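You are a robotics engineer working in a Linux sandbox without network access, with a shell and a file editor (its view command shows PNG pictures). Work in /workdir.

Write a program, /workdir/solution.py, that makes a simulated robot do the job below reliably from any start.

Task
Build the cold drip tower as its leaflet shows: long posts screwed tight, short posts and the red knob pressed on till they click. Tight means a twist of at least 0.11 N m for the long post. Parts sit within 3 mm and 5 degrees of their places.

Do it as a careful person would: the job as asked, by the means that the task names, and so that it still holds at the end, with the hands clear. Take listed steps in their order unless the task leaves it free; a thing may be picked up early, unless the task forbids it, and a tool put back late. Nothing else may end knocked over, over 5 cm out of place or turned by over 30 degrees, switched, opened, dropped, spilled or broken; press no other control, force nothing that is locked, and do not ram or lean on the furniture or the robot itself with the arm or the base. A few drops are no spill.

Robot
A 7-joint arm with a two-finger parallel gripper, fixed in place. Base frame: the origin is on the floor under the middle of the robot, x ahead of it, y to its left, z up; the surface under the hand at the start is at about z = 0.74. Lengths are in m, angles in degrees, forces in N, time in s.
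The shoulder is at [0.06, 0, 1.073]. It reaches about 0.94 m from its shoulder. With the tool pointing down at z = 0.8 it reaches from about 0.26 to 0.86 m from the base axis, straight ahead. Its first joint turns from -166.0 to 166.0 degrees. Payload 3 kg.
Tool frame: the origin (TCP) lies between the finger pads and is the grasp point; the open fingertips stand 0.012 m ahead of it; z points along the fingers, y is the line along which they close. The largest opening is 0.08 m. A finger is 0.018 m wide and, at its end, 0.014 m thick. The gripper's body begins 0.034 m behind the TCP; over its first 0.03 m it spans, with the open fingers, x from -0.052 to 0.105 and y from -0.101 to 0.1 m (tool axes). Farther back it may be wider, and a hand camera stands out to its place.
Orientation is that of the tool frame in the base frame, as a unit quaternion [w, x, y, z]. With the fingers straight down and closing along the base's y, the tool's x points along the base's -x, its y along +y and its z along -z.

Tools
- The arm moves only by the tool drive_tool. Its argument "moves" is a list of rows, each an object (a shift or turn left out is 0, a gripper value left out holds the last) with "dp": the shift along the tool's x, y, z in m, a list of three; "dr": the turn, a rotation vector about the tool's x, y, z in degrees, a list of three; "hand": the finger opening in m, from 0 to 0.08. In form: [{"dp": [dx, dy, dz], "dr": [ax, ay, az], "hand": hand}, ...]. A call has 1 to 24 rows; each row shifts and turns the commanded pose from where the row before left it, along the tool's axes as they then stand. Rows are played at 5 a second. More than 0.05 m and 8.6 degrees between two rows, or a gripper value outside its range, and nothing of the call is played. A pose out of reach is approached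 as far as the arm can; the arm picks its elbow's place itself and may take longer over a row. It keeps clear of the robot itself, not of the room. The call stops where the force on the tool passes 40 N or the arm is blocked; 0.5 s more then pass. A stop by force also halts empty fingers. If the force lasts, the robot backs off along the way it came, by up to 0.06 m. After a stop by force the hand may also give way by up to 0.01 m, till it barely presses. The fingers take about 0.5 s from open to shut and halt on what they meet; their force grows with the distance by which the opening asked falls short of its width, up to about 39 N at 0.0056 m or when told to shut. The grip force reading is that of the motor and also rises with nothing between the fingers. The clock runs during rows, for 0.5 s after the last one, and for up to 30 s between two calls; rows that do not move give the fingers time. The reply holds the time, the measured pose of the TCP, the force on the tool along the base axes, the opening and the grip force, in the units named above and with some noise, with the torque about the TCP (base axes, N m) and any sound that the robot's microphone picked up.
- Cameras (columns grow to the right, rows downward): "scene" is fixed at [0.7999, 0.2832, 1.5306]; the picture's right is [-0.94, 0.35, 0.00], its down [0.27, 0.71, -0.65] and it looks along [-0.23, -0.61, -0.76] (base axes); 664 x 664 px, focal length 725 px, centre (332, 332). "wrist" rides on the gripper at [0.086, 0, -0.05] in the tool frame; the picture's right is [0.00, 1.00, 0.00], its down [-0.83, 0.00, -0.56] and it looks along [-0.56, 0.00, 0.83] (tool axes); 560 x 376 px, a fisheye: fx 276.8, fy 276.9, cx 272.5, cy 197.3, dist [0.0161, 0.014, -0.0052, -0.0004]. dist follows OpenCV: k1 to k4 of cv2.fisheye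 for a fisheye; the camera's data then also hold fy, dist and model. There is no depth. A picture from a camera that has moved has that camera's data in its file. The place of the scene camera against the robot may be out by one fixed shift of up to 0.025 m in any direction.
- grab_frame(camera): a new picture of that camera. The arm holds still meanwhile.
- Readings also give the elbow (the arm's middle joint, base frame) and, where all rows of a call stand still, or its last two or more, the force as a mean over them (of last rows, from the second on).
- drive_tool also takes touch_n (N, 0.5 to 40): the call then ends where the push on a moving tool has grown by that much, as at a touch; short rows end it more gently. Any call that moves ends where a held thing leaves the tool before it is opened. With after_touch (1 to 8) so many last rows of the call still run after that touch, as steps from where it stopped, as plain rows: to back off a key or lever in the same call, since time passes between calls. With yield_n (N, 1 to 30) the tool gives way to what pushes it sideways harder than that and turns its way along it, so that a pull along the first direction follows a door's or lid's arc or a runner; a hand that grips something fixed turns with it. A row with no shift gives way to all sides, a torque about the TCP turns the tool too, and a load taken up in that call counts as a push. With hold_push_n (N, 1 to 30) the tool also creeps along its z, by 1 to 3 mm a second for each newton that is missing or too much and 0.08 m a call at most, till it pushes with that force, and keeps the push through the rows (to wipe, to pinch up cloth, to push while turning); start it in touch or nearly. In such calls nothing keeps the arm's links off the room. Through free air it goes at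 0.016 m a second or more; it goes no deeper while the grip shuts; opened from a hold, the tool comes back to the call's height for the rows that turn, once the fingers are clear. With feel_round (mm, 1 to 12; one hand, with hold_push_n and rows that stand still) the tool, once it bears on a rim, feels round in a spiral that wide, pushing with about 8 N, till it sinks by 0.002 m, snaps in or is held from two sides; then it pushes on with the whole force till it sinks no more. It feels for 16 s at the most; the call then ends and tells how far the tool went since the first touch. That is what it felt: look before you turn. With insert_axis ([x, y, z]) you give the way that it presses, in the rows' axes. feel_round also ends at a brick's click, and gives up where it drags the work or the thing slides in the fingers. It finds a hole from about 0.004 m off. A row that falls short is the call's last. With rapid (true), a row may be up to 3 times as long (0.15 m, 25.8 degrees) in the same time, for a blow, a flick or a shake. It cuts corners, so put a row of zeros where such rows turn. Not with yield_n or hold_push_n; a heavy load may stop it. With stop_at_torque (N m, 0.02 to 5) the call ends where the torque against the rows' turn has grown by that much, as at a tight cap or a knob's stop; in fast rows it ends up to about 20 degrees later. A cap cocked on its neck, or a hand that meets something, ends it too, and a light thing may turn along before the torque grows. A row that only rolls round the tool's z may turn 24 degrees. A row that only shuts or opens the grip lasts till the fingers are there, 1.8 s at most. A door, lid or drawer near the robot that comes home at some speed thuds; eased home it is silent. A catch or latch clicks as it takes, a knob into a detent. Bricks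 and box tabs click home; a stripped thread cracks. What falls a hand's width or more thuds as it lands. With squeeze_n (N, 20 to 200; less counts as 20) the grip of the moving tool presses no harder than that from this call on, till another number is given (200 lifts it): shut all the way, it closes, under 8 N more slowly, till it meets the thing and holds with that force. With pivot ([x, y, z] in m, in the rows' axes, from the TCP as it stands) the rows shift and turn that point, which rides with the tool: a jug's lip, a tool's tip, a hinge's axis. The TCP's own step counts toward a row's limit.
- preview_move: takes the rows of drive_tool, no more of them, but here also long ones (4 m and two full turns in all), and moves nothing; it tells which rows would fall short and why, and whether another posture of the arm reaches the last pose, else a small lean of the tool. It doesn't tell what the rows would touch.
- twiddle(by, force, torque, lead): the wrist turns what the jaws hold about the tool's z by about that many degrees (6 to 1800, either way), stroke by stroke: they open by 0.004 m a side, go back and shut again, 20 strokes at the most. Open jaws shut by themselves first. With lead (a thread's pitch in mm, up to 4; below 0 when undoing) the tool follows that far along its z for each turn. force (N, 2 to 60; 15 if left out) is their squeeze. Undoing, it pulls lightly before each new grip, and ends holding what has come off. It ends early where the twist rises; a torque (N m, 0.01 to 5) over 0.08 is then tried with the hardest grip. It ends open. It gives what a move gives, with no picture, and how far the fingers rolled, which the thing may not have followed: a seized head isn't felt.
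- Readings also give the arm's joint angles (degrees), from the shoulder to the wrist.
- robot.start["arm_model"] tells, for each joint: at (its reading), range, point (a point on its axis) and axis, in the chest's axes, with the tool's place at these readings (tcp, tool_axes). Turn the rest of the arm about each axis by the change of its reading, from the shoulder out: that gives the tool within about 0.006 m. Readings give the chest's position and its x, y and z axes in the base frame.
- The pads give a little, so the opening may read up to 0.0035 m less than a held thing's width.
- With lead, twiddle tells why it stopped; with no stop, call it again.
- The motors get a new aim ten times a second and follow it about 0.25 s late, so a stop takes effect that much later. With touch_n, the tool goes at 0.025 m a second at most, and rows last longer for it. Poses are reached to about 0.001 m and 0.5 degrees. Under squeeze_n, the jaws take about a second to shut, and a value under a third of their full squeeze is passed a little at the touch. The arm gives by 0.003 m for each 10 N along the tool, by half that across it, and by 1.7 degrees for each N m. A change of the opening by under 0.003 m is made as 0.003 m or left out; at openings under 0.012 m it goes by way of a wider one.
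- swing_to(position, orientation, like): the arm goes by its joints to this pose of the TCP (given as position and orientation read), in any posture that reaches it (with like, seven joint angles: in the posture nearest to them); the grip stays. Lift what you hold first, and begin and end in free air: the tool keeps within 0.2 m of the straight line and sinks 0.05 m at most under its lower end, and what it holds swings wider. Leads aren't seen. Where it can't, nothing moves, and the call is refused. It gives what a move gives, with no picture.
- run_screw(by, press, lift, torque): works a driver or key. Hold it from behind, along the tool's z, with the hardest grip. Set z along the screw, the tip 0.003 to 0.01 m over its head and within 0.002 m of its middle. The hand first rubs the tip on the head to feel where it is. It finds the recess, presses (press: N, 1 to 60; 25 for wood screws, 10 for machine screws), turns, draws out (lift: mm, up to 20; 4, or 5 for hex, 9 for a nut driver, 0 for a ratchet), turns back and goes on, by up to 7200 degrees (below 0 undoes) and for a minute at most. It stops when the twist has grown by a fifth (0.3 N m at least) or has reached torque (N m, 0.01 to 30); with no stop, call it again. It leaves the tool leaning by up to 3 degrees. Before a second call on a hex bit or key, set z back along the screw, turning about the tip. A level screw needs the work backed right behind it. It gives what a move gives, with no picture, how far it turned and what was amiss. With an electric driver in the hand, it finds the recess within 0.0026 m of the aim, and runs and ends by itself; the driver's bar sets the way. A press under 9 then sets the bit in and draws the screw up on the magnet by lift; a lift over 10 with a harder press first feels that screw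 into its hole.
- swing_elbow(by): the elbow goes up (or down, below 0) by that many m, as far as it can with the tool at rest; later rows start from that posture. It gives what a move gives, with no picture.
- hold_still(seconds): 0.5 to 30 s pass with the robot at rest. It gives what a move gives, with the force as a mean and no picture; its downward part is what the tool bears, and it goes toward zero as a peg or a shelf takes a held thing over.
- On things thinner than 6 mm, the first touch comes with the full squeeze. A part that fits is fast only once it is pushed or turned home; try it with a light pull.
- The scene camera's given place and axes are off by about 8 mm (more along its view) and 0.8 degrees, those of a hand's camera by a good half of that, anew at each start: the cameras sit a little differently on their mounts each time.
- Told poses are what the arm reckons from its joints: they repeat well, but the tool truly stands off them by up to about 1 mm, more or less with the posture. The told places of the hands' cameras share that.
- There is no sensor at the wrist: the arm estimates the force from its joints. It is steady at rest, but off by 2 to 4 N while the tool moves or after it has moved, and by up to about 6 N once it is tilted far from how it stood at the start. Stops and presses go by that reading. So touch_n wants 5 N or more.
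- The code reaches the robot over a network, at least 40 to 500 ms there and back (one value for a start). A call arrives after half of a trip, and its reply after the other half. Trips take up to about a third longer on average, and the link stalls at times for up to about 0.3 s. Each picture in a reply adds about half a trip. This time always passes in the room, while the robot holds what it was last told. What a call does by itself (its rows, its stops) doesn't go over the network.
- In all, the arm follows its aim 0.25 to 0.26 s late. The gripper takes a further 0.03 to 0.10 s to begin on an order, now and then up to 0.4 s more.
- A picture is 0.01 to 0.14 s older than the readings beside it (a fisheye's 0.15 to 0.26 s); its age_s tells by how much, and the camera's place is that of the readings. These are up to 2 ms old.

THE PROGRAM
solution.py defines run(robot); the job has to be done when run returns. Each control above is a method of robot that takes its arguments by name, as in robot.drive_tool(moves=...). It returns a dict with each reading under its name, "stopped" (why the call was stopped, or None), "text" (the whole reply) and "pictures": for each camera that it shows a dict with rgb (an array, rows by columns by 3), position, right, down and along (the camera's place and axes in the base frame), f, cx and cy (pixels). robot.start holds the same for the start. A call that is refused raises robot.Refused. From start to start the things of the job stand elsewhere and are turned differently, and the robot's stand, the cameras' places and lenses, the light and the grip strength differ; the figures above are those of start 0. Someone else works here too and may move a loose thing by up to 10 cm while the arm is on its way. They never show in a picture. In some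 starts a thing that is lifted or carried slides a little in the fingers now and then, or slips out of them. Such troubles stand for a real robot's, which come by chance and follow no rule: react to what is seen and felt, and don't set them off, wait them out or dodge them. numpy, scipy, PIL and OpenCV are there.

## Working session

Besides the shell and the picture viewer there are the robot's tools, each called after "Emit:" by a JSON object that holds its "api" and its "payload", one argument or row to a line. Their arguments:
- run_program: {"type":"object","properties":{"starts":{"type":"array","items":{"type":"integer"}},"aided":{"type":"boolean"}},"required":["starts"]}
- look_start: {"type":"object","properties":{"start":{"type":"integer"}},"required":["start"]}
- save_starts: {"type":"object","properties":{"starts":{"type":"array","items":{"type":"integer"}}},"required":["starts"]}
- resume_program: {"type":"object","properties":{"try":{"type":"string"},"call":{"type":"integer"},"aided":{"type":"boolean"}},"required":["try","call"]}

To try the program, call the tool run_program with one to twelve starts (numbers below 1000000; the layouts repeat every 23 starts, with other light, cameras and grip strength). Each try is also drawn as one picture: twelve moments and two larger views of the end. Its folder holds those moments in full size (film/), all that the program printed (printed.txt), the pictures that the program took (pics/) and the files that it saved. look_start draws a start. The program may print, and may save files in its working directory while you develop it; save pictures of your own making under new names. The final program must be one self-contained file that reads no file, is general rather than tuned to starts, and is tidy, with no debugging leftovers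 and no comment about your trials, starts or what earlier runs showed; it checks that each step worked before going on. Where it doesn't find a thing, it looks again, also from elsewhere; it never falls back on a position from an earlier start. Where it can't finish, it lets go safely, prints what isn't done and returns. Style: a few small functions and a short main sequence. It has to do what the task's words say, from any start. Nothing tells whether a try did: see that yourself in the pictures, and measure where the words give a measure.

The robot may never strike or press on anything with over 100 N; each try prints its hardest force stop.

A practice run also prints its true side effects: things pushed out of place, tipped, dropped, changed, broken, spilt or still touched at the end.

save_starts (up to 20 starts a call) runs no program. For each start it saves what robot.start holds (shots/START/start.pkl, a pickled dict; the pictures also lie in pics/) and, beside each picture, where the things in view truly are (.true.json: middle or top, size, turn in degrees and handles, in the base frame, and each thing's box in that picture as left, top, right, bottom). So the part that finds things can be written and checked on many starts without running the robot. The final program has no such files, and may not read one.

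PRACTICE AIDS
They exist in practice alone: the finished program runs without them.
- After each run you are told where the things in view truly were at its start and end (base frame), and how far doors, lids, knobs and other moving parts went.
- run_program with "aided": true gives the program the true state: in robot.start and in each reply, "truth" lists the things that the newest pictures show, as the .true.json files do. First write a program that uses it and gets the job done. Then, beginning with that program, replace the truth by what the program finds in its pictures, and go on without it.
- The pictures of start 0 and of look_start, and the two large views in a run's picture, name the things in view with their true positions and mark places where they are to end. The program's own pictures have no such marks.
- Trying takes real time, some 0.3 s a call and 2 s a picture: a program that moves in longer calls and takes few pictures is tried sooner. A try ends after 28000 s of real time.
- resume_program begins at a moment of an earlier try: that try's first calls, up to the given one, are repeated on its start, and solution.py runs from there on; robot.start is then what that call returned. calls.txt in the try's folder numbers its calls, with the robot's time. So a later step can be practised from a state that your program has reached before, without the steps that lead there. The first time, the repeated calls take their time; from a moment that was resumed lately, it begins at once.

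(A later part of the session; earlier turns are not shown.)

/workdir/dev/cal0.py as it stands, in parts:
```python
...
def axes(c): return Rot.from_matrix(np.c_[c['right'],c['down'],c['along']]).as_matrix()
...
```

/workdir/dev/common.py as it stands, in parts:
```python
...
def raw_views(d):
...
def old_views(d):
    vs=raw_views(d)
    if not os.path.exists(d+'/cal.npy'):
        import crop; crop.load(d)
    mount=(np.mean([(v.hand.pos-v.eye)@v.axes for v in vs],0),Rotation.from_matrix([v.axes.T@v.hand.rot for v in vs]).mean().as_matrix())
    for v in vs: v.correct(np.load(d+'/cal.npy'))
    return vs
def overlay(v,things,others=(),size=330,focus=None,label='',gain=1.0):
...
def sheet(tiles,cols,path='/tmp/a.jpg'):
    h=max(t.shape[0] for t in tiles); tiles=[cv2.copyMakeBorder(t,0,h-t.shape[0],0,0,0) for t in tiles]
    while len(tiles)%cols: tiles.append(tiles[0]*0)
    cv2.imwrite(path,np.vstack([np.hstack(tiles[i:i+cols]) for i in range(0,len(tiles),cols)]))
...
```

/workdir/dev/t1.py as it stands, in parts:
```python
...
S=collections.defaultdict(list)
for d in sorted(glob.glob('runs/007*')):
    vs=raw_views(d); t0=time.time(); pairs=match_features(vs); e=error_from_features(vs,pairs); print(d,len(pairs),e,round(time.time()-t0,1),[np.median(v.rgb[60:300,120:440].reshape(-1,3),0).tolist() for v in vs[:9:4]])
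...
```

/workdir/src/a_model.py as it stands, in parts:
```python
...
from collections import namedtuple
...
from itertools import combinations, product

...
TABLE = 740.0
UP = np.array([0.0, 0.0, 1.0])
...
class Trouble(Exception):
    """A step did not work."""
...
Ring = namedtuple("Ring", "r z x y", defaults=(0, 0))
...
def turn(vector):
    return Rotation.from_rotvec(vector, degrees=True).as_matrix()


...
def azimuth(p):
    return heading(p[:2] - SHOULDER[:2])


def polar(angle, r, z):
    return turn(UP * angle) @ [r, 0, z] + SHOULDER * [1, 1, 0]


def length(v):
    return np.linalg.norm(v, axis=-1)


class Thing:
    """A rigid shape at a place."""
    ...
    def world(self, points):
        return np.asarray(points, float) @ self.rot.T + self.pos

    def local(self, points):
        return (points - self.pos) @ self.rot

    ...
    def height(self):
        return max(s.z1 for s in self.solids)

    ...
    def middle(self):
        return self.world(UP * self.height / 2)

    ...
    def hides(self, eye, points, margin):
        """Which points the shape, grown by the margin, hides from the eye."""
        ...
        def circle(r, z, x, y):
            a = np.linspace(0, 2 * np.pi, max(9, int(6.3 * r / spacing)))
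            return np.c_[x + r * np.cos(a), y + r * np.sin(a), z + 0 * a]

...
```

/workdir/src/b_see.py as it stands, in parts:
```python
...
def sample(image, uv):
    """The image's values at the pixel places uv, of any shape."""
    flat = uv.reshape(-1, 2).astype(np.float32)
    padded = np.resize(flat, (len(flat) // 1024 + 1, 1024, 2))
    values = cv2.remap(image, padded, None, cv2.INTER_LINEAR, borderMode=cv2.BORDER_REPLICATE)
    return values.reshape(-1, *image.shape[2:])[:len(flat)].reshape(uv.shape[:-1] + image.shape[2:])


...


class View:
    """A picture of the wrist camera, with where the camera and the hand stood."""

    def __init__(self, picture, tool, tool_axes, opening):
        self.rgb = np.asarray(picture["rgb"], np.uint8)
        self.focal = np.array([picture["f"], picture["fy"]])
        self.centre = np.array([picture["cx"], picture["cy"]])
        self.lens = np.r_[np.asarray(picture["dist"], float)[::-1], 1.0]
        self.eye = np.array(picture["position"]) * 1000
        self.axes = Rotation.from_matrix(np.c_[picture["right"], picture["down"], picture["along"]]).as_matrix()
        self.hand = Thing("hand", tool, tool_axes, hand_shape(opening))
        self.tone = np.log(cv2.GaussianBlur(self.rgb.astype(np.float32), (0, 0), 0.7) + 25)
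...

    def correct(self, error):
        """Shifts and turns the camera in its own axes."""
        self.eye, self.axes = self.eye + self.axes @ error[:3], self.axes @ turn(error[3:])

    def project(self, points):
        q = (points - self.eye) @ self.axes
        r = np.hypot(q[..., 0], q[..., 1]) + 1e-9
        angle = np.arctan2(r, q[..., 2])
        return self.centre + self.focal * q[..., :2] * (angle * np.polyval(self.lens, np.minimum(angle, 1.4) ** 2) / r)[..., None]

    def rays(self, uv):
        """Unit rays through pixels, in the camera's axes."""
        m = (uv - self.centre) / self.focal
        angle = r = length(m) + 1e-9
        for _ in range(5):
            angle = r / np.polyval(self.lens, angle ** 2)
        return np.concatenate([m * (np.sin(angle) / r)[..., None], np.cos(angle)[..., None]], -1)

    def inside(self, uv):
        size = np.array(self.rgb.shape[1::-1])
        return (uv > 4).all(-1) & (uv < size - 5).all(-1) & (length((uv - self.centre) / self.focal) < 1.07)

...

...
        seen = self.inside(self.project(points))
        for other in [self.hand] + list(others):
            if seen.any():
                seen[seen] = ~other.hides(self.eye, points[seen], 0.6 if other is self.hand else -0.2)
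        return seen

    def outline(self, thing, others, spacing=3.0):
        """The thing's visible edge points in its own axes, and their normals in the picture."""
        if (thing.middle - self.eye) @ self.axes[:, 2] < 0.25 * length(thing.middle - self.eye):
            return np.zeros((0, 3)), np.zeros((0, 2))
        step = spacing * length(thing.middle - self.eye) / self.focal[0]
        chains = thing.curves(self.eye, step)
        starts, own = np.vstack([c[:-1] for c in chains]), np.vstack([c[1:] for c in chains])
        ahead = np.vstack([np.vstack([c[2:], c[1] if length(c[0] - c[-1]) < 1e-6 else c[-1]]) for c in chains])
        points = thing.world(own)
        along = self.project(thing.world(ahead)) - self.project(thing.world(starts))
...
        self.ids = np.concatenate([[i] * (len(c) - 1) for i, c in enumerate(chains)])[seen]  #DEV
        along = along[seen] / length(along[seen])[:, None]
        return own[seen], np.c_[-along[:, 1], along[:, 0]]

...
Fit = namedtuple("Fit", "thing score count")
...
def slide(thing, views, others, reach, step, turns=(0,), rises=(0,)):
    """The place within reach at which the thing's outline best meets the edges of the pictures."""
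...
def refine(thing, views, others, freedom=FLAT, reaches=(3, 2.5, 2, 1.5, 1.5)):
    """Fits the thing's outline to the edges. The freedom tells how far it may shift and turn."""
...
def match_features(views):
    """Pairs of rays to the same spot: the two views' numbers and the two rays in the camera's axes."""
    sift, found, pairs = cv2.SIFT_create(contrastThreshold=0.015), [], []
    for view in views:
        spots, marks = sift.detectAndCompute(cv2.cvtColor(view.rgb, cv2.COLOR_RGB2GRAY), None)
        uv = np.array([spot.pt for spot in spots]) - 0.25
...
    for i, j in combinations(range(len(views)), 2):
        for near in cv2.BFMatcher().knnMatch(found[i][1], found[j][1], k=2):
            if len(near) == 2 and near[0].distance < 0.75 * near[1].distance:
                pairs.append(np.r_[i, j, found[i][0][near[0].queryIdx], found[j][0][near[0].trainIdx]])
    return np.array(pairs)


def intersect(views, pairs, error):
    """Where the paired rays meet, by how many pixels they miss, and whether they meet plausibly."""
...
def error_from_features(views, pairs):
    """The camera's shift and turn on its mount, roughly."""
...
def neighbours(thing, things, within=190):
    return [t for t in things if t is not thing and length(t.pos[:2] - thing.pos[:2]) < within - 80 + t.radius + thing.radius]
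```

```bash
cd /workdir && python - <<'EOF'
s=open('src/b_see.py').read()
s=s.replace('''        gx, gy = (cv2.Sobel(self.tone, cv2.CV_32F, i, 1 - i) / 8 for i in (1, 0))
        xx, xy, yy = (gx * gx).sum(2), (gx * gy).sum(2), (gy * gy).sum(2)
        self.grain = float(np.sqrt(np.median(xx + yy))) + 0.004
        self.flow = np.dstack([xx - yy, 2 * xy]) / (xx + yy + (2.5 * self.grain) ** 2)[..., None]
''','''        self.tone -= np.median(self.tone[60:-70, 120:-120], axis=(0, 1))
        self.flow = edge_flow(self.tone)
''')
s=s.replace('''class View:''','''def edge_flow(tone, grain=None):
    """At each pixel, the direction of the edge as a vector of twice its angle; short where the edge is faint."""
    gx, gy = (cv2.Sobel(tone, cv2.CV_32F, i, 1 - i) / 8 for i in (1, 0))
    xx, xy, yy = (np.einsum("ijk,ijk->ij", a, b) for a, b in ((gx, gx), (gx, gy), (gy, gy)))
    grain = grain or float(np.sqrt(np.median(xx + yy))) + 0.004
    return np.dstack([xx - yy, 2 * xy]) / (xx + yy + (2.5 * grain) ** 2)[..., None]


class View:''')
open('src/b_see.py','w').write(s)
EOF
cat > src/c_find.py <<'EOF'


# ---------------------------------------------------------------- finding the parts

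# Colours against the table's, as logarithms: the ranges of red over green, blue over green, and green.
WALNUT = (0.10, 0.28), (-0.24, -0.06), (-0.85, -0.05)
BEECH = (0.15, 0.26), (-0.38, -0.24), (-0.60, 0.05)
PALE = (0.14, 0.25), (-0.36, -0.23), (-0.15, 0.40)
BRASS = (0.10, 0.25), (-0.75, -0.24), (-0.70, 0.30)
AMBER = (0.22, 0.45), (-0.45, -0.22), (-0.75, -0.30)
GREEN = (-0.50, -0.14), (-0.30, -0.08), (-0.45, 0.20)
BLUE = (-0.35, -0.12), (0.13, 0.38), (-0.60, 0.00)
RED = (0.55, 1.30), (-0.15, 0.15), (-1.20, -0.20)
BLACK = (-0.05, 0.05), (-0.04, 0.07), (-1.50, -0.60)
WHITE = (-0.03, 0.04), (-0.04, 0.06), (0.22, 0.80)
STEEL = (-0.03, 0.03), (0.0, 0.07), (-0.70, 0.80)
CLEAR = (-0.10, -0.045), (-0.05, 0.0), (-0.15, 0.25)

# How each kind shows: how many there are, the colour, the heights and radii between which it lies, a clear rim.
Look = namedtuple("Look", "count colour heights inner outer rim")
LOOKS = {
    "base": Look(1, WALNUT, [15], 42, 62, Ring(33, 36)),
    "large shelf": Look(1, WALNUT, [8], 26, 62, Ring(23, 8)),
    "small shelf": Look(1, WALNUT, [8], 24, 42, Ring(21, 8)),
    "long post": Look(4, BEECH, [15, 56, 95], 0, 8, None),
    "short post": Look(4, BLACK, [8, 36, 56], 0, 5, None),
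    "rod": Look(1, BRASS, [42, 56, 68], 0, 2, None),
    "knob": Look(1, RED, [8], 0, 8, None),
    "amber glass": Look(1, AMBER, [36], 0, 22, Ring(27, 56)),
    "blue glass": Look(1, BLUE, [36], 0, 24, Ring(29, 56)),
    "collar": Look(1, GREEN, [15], 6, 20, Ring(23, 15)),
    "lid": Look(1, PALE, [15], 8, 26, Ring(29, 15)),
    "coaster": Look(1, PALE, [8], 0, 25, Ring(27, 8)),
    "filter": Look(1, WHITE, [4], 8, 16, Ring(18, 4)),
    "spreader": Look(1, STEEL, [15], 0, 24, Ring(26.5, 15)),
    "carafe": Look(1, CLEAR, [36], 0, 22, Ring(21.5, 58)),
    "stand": Look(1, STEEL, [4], 12, 18, None),
}
ROD_FOOT = 6.0


def likeness(tones, colour):
    """How well the tones agree with a colour, from 0 to 1."""
    red, green, blue = np.moveaxis(tones, -1, 0)
    off = sum(((value - np.clip(value, *span)) / width) ** 2 for value, span, width
              in zip((red - green, blue - green, green), colour, (0.03, 0.03, 0.1)))
    return 1 / (1 + off * off)


class Overhead:
    """The pictures, laid out on level planes over a square of the table."""
    STEP = 2.5

    def __init__(self, views, centre, reach):
        span = np.arange(-reach, reach + 1, self.STEP)
        self.grid = np.dstack(np.meshgrid(span + centre[0], span + centre[1], TABLE)).astype(np.float32)
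        self.views, self.layers = views, {}

    def mean(self, height, measure):
        """The mean over the views of a measure of their tones on the plane at that height."""
        if height not in self.layers:
            self.layers[height] = [self.lay_out(view, self.grid + np.float32(UP * height)) for view in self.views]
        layers = self.layers[height]
        return (sum(np.atleast_3d(measure(tones)) * weight for tones, weight in layers)
                / (sum(weight for _, weight in layers) + 0.15))

    @staticmethod
    def lay_out(view, points):
        uv = view.project(points)
        weight = sample(view.open_area, uv) * np.minimum(1, (330 / length(points - view.eye)) ** 4)
        return sample(view.tone, uv), weight[..., None].astype(np.float32)

    def candidates(self, kind, number):
        """The places that look most like that kind."""
        look, span = LOOKS[kind], np.arange(-26, 27) * self.STEP
        x, y = np.meshgrid(span, span)
        r = np.hypot(x, y) + 1e-6
        disc = (r >= look.inner) & (r <= look.outer + 1)
        colour = np.mean([self.mean(z, lambda tones: likeness(tones, look.colour)) for z in look.heights], 0)
        score = cv2.filter2D(colour, -1, disc / disc.sum())
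        if look.rim:
            ring = np.exp(-((r - look.rim.r) / 2) ** 2)
            flow = self.mean(look.rim.z, lambda tones: edge_flow(tones, 0.012))
            score *= sum(cv2.filter2D(flow[..., i], -1, ring * k / r ** 2 / ring.sum())
                         for i, k in enumerate((x * x - y * y, 2 * x * y))) + 0.05
        peaks = score * (score >= cv2.dilate(score, np.ones((13, 13))))
        best = np.argsort(-peaks, axis=None)[:number]
        return [Thing(kind, p + UP * ROD_FOOT * (kind == "rod")) for p in self.grid.reshape(-1, 3)[best]]


def colour_match(thing, views, others):
    """How well the pictures show the thing's colour where it should be, from 0 to 1."""
    look = LOOKS[thing.kind]
    steps = np.arange(40)
    r = np.sqrt(np.linspace(look.inner ** 2, look.outer ** 2, 40))
    heights = np.minimum(np.resize(look.heights, 40), thing.height - 1)
    points, values = thing.world(np.c_[r * np.cos(2.4 * steps), r * np.sin(2.4 * steps), heights]), [[0]]
    for view in views:
        values.append(likeness(sample(view.tone, view.project(points)), look.colour)[view.sees(points, others)])
    return float(np.concatenate(values).mean())


def examine(guess, views, others, reach=4.0):
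    """Fits a thing that stands near the guess; the score weighs both its edges and its colour."""
    views = sorted((v for v in views if v.sees(guess.middle[None], []).any()), key=lambda v: length(v.eye - guess.middle))[:5]
    others = neighbours(guess, others)
    turns = (0,) if guess.solids[0].round else np.arange(-45, 45, 130 / guess.radius)
    fit = refine(slide(guess, views[:3], others, reach, 1.5, turns), views, others)
    return Fit(fit.thing, fit.score * min(1, 1.5 * colour_match(fit.thing, views, others)), fit.count)


def overlap(a, b):
    return length(a.pos[:2] - b.pos[:2]) < a.solids[0].hx + b.solids[0].hx - 3


def find(kinds, views, centre, reach, known):
    """The best fits for the kinds listed (a kind may come more than once) that keep clear of the known things."""
    overhead, fits, found, wanted = Overhead(views, centre, reach), [], [], list(kinds)
    for kind in dict.fromkeys(kinds):
        guesses = overhead.candidates(kind, LOOKS[kind].count + 4)
        fits += [examine(guess, views, known) for guess in guesses if not any(overlap(guess, k) for k in known)]
    find.fits = fits  #DEV
    for fit in sorted(fits, key=lambda f: -f.score):
        taken = known + [f.thing for f in found]
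        if fit.thing.kind in wanted and not any(overlap(fit.thing, other) for other in taken):
            wanted.remove(fit.thing.kind)
            found.append(fit)
    return found
EOF
python - <<'EOF'
s=open('/workdir/src/b_see.py').read()
s=s.replace('''    def outline(self, thing''','''    @cached_property
    def open_area(self):
        """A picture that is 1 where the lens shows something other than the hand."""
        uv = np.dstack(np.meshgrid(*map(np.arange, self.rgb.shape[1::-1])))[::4, ::4] + 1.5
        clear = self.inside(uv) & ~self.hand.hides(self.eye, self.eye + 200 * self.rays(uv) @ self.axes.T, 4)
        return cv2.resize(clear.astype(np.float32), None, fx=4, fy=4)

    def sees(self, points, others):
        """Which of the points show in the picture, past the hand and the other things."""
        seen = self.inside(self.project(points))
        for other in [self.hand] + list(others):
            if seen.any():
                seen[seen] = ~other.hides(self.eye, points[seen], 0.6 if other is self.hand else -0.2)
        return seen

    def outline(self, thing''')
s=s.replace('''        seen = self.inside(self.project(points)) & ~thing.hides(self.eye, points, -0.2) & (length(along) > 0.8)
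        for other in [self.hand] + list(others):
            if seen.any():
                seen[seen] = ~other.hides(self.eye, points[seen], 0.6 if other is self.hand else -0.2)
''','''        seen = self.sees(points, [thing] + others) & (length(along) > 0.8)
''')
s=s.replace('''        rays = view.rays(uv)
        keep = view.inside(uv) & ~view.hand.hides(view.eye, view.eye + 200 * rays @ view.axes.T, 6)
        found.append((rays[keep], marks[keep]))''','''        keep = sample(view.open_area, uv) > 0.99
        found.append((view.rays(uv[keep]), marks[keep]))''')
open('/workdir/src/b_see.py','w').write(s)
s=open('/workdir/src/a_model.py').read()
s=s.replace("from itertools","from functools import cached_property\nfrom itertools")
open('/workdir/src/a_model.py','w').write(s)
EOF
cat >> dev/common.py <<'EOF'
def all_truth(vs):
    T=[]
    for v in vs[::-1]:
        for t in v.truth:
            if not any(length(t.pos-u.pos)<3 or (t.kind==u.kind and 'post' not in t.kind) for u in T): T.append(t)
    return T
def surveyed(d):
    vs=[v for v in raw_views(d) if v.name=='survey']; pairs=match_features(vs); e=error_from_features(vs,pairs)
    for v in vs: v.correct(e); del v.open_area
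    return vs,pairs
EOF
cat > dev/t2.py <<'EOF'
from common import *
for d in sys.argv[1:]:
    vs,pairs=surveyed(d); T=all_truth(vs); t0=time.time()
    mid=azimuth(vs[1].hand.pos)
    F=find([k for k,l in LOOKS.items() if k!='stand' for _ in range(l.count)],vs,polar(mid,550,0),620,[])
    out=[]
    for f in F:
        c=[length(t.pos-f.thing.pos) for t in T if t.kind==f.thing.kind]
        rival=max([g.score for g in find.fits if g.thing.kind==f.thing.kind and not any(length(g.thing.pos-h.thing.pos)<8 for h in F if h.thing.kind==f.thing.kind)]+[0])
        out.append(f'{f.thing.kind[:7]} {f.score:.2f}/{rival:.2f}'+(f' !!{min(c):.0f}' if c and min(c)>5 and f.thing.kind!='short post' else ''))
    print(d,round(time.time()-t0,1),len(F),'; '.join(out))
EOF
python dev/t2.py runs/007_start2[35]
```

```text
runs/007_start23 14.8 21 short p 0.68/0.26; coaster 0.67/0.43; small s 0.66/0.28; knob 0.65/0.35; short p 0.63/0.26; short p 0.63/0.26; long po 0.61/0.09; filter 0.60/0.18; long po 0.59/0.09; short p 0.59/0.26; large s 0.58/0.19; lid 0.58/0.33; long po 0.56/0.09; base 0.56/0.17; collar 0.54/0.21; long po 0.52/0.09; spreade 0.50/0.28; amber g 0.49/0.09; blue gl 0.47/0.15; carafe 0.18/0.05; rod 0.06/0.30 !!614
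runs/007_start25 12.7 21 small s 0.70/0.12; short p 0.69/0.29; coaster 0.67/0.45; short p 0.67/0.29; short p 0.66/0.29; knob 0.65/0.05; lid 0.62/0.35; large s 0.61/0.22; filter 0.60/0.06; collar 0.60/0.00; short p 0.60/0.29; base 0.59/0.15; long po 0.59/0.07; long po 0.56/0.07; long po 0.53/0.07; long po 0.52/0.07; spreade 0.46/0.23; blue gl 0.46/0.20; amber g 0.39/0.09; carafe 0.14/0.03; rod 0.12/0.35 !!84
```

```bash
cd /workdir && python - <<'EOF'
s=open('src/c_find.py').read()
s=s.replace('''    def candidates(self, kind, number):
        """The places that look most like that kind."""''','''    def candidates(self, kind):
        """Things of that kind at the places that look most like it, the best first."""''')
s=s.replace('''        score = cv2.filter2D(colour, -1, disc / disc.sum())
''','''        around = abs(r - look.outer - 9) < 3
        score = cv2.filter2D(colour, -1, disc / disc.sum() - (0 if look.rim else around / around.sum()))
''')
s=s.replace("[:number]","[:30]")
s=s.replace('''        guesses = overhead.candidates(kind, LOOKS[kind].count + 4)
        fits += [examine(guess, views, known) for guess in guesses if not any(overlap(guess, k) for k in known)]
''','''        guesses = [g for g in overhead.candidates(kind) if not any(overlap(g, k) for k in known)]
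        fits += [examine(guess, views, known) for guess in guesses[:LOOKS[kind].count + 4]]
''')
open('src/c_find.py','w').write(s)
EOF
export OMP_NUM_THREADS=1; (python dev/t2.py runs/007_start{23,25,28,30,35,37,41,43} > /tmp/o1 &  python dev/t2.py runs/00[456]_* > /tmp/o2; wait); cat /tmp/o1 /tmp/o2 | python -c "
import sys,re
for l in sys.stdin:
    h=l.split(' ',3); it=h[3].strip().split('; ')
    print(*h[:3],[i for i in it if '!!' in i or (lambda m:float(m[1])<0.4 or float(m[2])>0.72*float(m[1]))(re.search(r'(\d\.\d+)/(\d\.\d+)',i))])"
```

```text
runs/007_start23 14.1 21 ['rod 0.39/0.14', 'carafe 0.18/0.05']
runs/007_start25 13.5 21 ['amber g 0.39/0.09', 'carafe 0.14/0.03']
runs/007_start28 14.1 21 ['carafe 0.16/0.04']
runs/007_start30 14.9 21 ['spreade 0.35/0.30', 'carafe 0.17/0.05']
runs/007_start35 12.9 21 ['rod 0.39/0.23', 'carafe 0.18/0.04']
runs/007_start37 14.3 21 ['carafe 0.20/0.03']
runs/007_start41 15.5 21 ['carafe 0.19/0.04']
runs/007_start43 13.0 21 ['rod 0.41/0.31', 'carafe 0.15/0.05']
runs/004_start17 14.4 21 ['amber g 0.38/0.11', 'rod 0.35/0.26', 'blue gl 0.34/0.20', 'spreade 0.33/0.20', 'carafe 0.17/0.08']
runs/004_start8 14.8 21 ['spreade 0.38/0.27', 'carafe 0.21/0.06']
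runs/005_start11 14.8 21 ['rod 0.35/0.17', 'carafe 0.21/0.06']
runs/005_start17 15.0 21 ['amber g 0.39/0.09', 'blue gl 0.35/0.18', 'spreade 0.29/0.20', 'rod 0.19/0.21 !!7', 'carafe 0.18/0.04']
runs/005_start8 14.9 21 ['carafe 0.21/0.06']
runs/006_start1 15.1 21 ['rod 0.42/0.31', 'carafe 0.22/0.07']
runs/006_start6 14.6 21 ['carafe 0.21/0.03']
runs/006_start9 14.1 21 ['coaster 0.45/0.38', 'rod 0.37/0.28', 'carafe 0.18/0.05']
```

```bash
cd /workdir && cat > dev/t3.py <<'EOF'
from common import *
tiles=[]
for d,kinds in [('runs/005_start17',['rod']),('runs/006_start9',['coaster']),('runs/006_start1',['carafe']),('runs/006_start6',['carafe'])]:
    vs=old_views(d); T=all_truth(vs)
    for k in kinds:
        t=[t for t in T if t.kind==k][0]; O=[o for o in T if o is not t]
        f=examine(t,vs,O); print(k,f.score,f.thing.pos-t.pos)
        for v in sorted((v for v in vs if v.sees(t.middle[None],[]).any()),key=lambda v:length(v.eye-t.middle))[:5]:
            tiles.append(overlay(v,[f.thing] if d!='runs/006_start6' else [],O,270,f.thing,k))
sheet(tiles,5)
EOF
python dev/t3.py
```

```text
rod 0.39243309619373773 [-1.    1.69 -0.  ]
coaster 0.43355945556445896 [ 0.24  1.32 -0.  ]
837 x [ -1.94   0.12 -14.17  -0.39  -0.     0.24] med 0.276 sd [0.19 0.17 0.29 0.02 0.02 0.01]
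carafe 0.2270552598366408 [ 0.22  0.02 -0.  ]
carafe 0.20761305994374524 [-0.29 -1.86 -0.  ]
```

View /tmp/a.jpg

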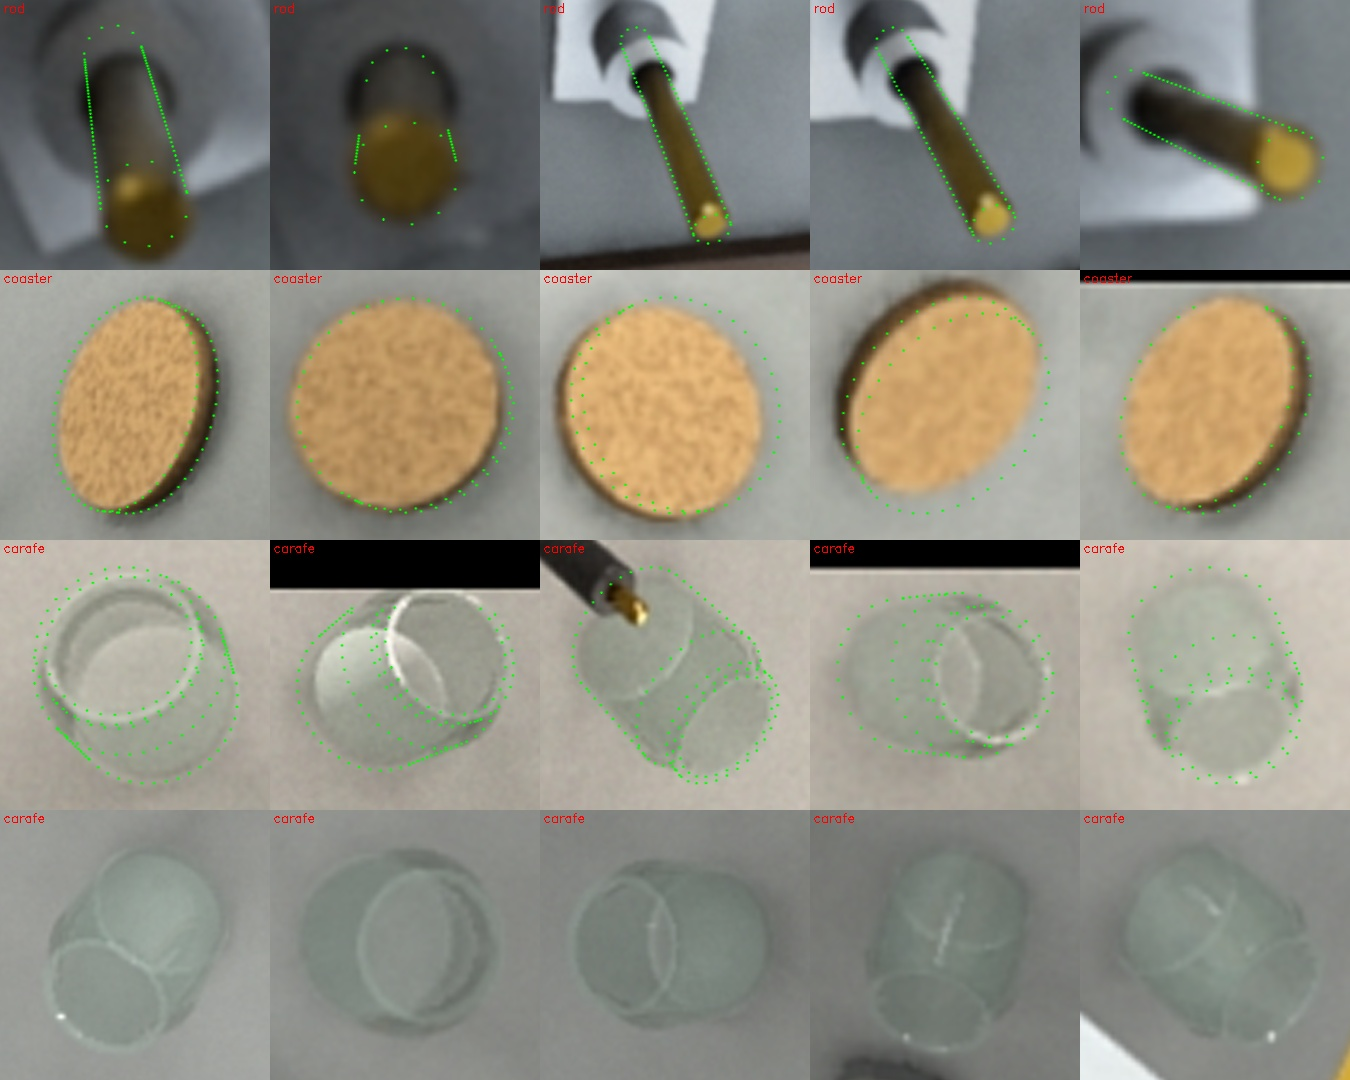

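```bash
cd /workdir && cat > dev/t4.py <<'EOF'
from common import *
tiles=[]
for d in sorted(glob.glob('runs/007*'))[:8]+['runs/006_start9']:
    vs,pairs=surveyed(d); T=all_truth(vs)
    P,miss,ok=intersect(vs,pairs,np.zeros(6)); P=P[ok&(abs(miss)<0.6)&(P[:,2]>TABLE+15)]
    mid=azimuth(vs[1].hand.pos); R=turn(UP*mid)
    im=np.full((330,500,3),255,'u1')
    def px(p): q=(p-SHOULDER)@R; return int(250-q[1]/3.5),int(400-q[0]/3)
    for t in T: cv2.circle(im,px(t.pos),int(t.solids[0].hx/3.2),(0,200,0) if t.kind!='base' else (0,0,0),1)
    for p in P: cv2.circle(im,px(p),1,cv2.applyColorMap(np.uint8([[min(255,p[2]-TABLE)]]),cv2.COLORMAP_JET)[0,0].tolist(),-1)
    cv2.putText(im,d[-7:],(3,320),0,.5,(0,0,0)); tiles.append(cv2.copyMakeBorder(im,1,1,1,1,0))
sheet(tiles,3)
EOF
python dev/t4.py
```

```text
(no output)
```

View /tmp/a.jpg

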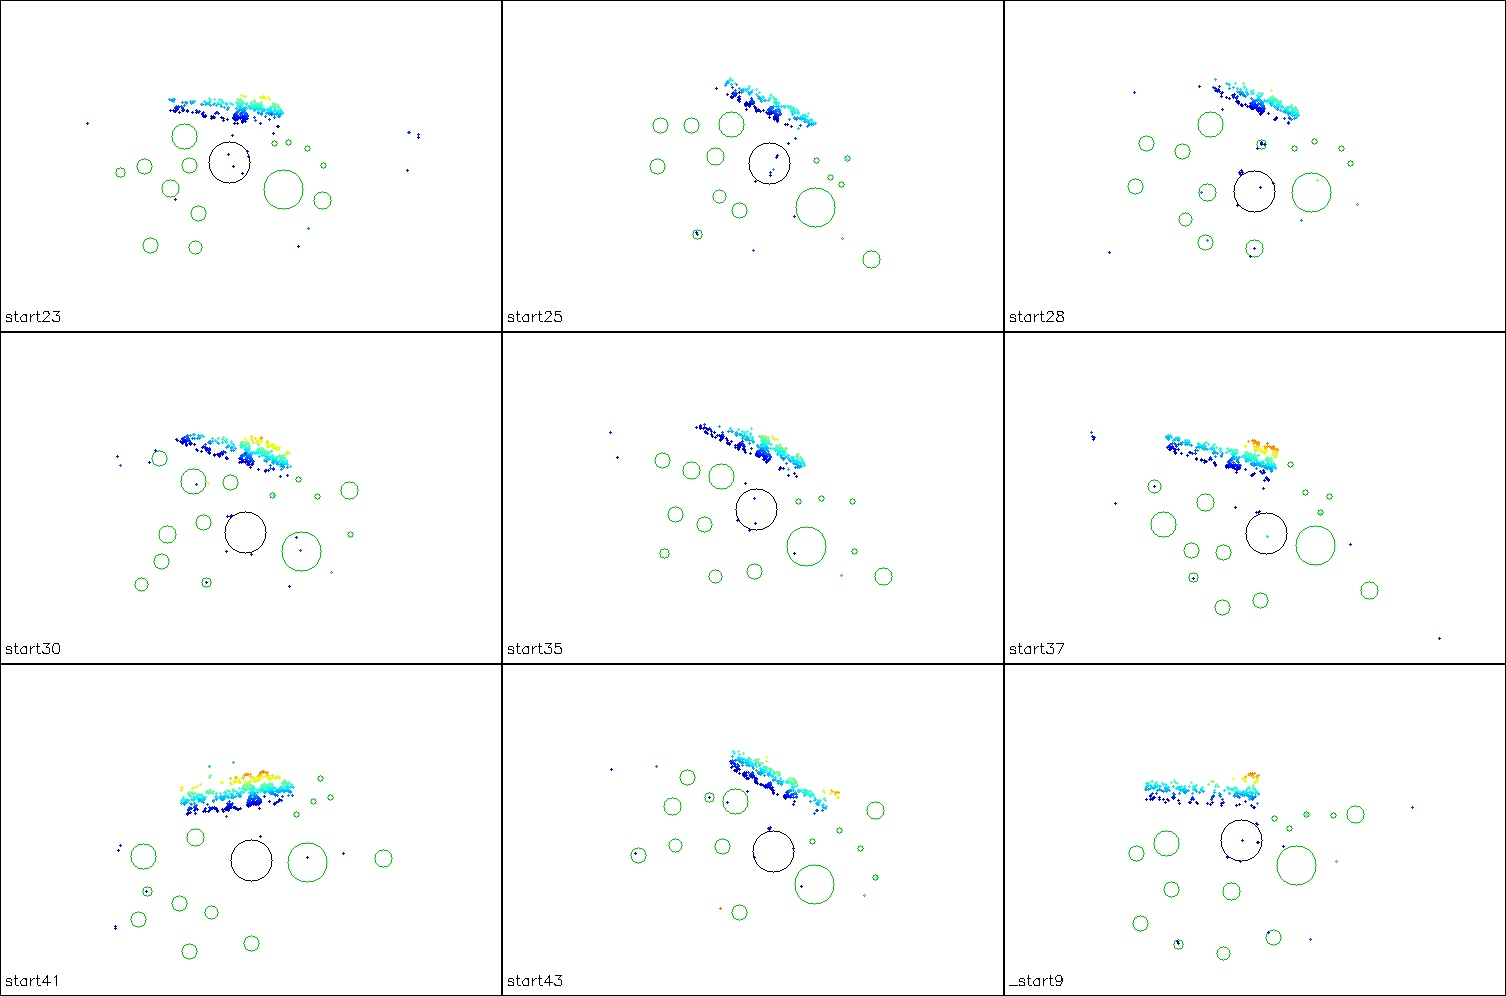

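```bash
cd /workdir && cat >> src/c_find.py <<'EOF'


def find_leaflet(points):
    """The two slopes of the leaflet, which stands like a tent, from the spots printed on its front."""
    lean, best = 30.0, np.zeros(len(points), bool)
    for yaw in azimuth(np.median(points, 0)) + np.arange(-70, 70.0):
        depth = points @ turn(UP * yaw) @ turn([0, lean, 0])[:, 0]
        on = abs(depth - np.median(depth)) < 4
        if on.sum() > best.sum():
            best, facing = on, turn(UP * yaw)
    if best.sum() < 30:
        raise Trouble("the leaflet is not to be seen")
    x, y, z = (points[best] @ facing).T
    slope = np.tan(np.radians(lean))
    ridge = facing @ [np.median(x + (TABLE + 265 - z) * slope), np.percentile(y, [0.4, 99.6]).mean(), TABLE + 265]
    return [Thing("leaflet", ridge, facing @ turn([0, side * lean, 0]), [box(2, 222, -306, 0)]) for side in (1, -1)]


class Patches:
    """Marked patches of the table, taken as solid up to a height."""

    def __init__(self, overhead, marked, height):
        marked = cv2.morphologyEx(marked.astype(np.uint8), cv2.MORPH_OPEN, np.ones((5, 5)))
        self.gaps = cv2.distanceTransform(1 - marked, cv2.DIST_L2, 5) * overhead.STEP
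        self.corner, self.top = overhead.grid[0, 0, :2], TABLE + height

    def distance(self, points):
        gaps = sample(self.gaps, (points[..., :2] - self.corner) / Overhead.STEP)
        return np.maximum(gaps, points[..., 2] - self.top)


def find_clutter(overhead, things):
    """Where the table is not bare, and where something tall may stand on it, apart from the known things."""
    def bare(tones):
        return likeness(tones, GREY) * np.exp(-cv2.blur(length(edge_flow(tones, 0.02)), (7, 7)) / 0.25)

    foreign = np.all([length(overhead.grid[..., :2] - t.pos[:2]) > t.radius + 25 for t in things], 0)
    return [Patches(overhead, foreign & (overhead.mean(z, bare)[..., 0] < least), height)
            for z, least, height in ((4, 0.25, 20), (56, 0.12, 85))]
EOF
python - <<'EOF'
s=open('/workdir/src/c_find.py').read()
s=s.replace("CLEAR = (","GREY = (-0.03, 0.04), (-0.04, 0.04), (-0.35, 0.30)\nCLEAR = (")
s=s.replace("def find(kinds, views, centre, reach, known):","def find(kinds, overhead, known):").replace("overhead, fits, found, wanted = Overhead(views, centre, reach), [], [], list(kinds)","fits, found, wanted = [], [], list(kinds)").replace("examine(guess, views, known) for","examine(guess, overhead.views, known) for")
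open('/workdir/src/c_find.py','w').write(s)
EOF
sed -i 's/,vs,polar(mid,550,0),620,\[\])/,Overhead(vs,polar(mid,550,0),620),[])/' dev/t2.py
cat > dev/t4.py <<'EOF'
from common import *
tiles=[]
for d in sorted(glob.glob('runs/007*'))[:8]:
    vs,pairs=surveyed(d); T=all_truth(vs)
    P,miss,ok=intersect(vs,pairs,np.zeros(6)); P=P[ok&(abs(miss)<0.6)&(P[:,2]>TABLE+15)]
    L=find_leaflet(P); q=L[0].local(P); q=q[abs(q[:,0])<4]; print(np.percentile(q[:,1],[.4,99.6]),end='')
    mid=azimuth(vs[1].hand.pos); o=Overhead(vs,polar(mid,600,0),640)
    C=find_clutter(o,T)
    im=np.clip(np.exp(o.mean(4,lambda t:t))*160-25,0,255).astype('u1')[:,:,::-1].copy()
    for c,col in zip(C,[(0,255,255),(0,0,255)]):
        cv2.drawContours(im,cv2.findContours((c.gaps==0).astype('u1'),1,1)[0],-1,col,1)
    for l in L:
        for p in (l.world([[0,222,-306],[0,-222,-306],[0,222,0],[0,-222,0]])[:,:2]-C[0].corner)/2.5: cv2.circle(im,tuple(p.astype(int).tolist()),3,(255,0,0),-1)
    tiles.append(cv2.resize(im,(440,440),interpolation=cv2.INTER_AREA))
sheet(tiles,4)
EOF
python dev/t4.py
```

```text
[-194.92  194.92][-165.66  165.66][-158.28  158.28][-188.73  188.73][-189.9  189.9][-193.19  193.19][-192.37  192.37][-187.61  187.61]
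```

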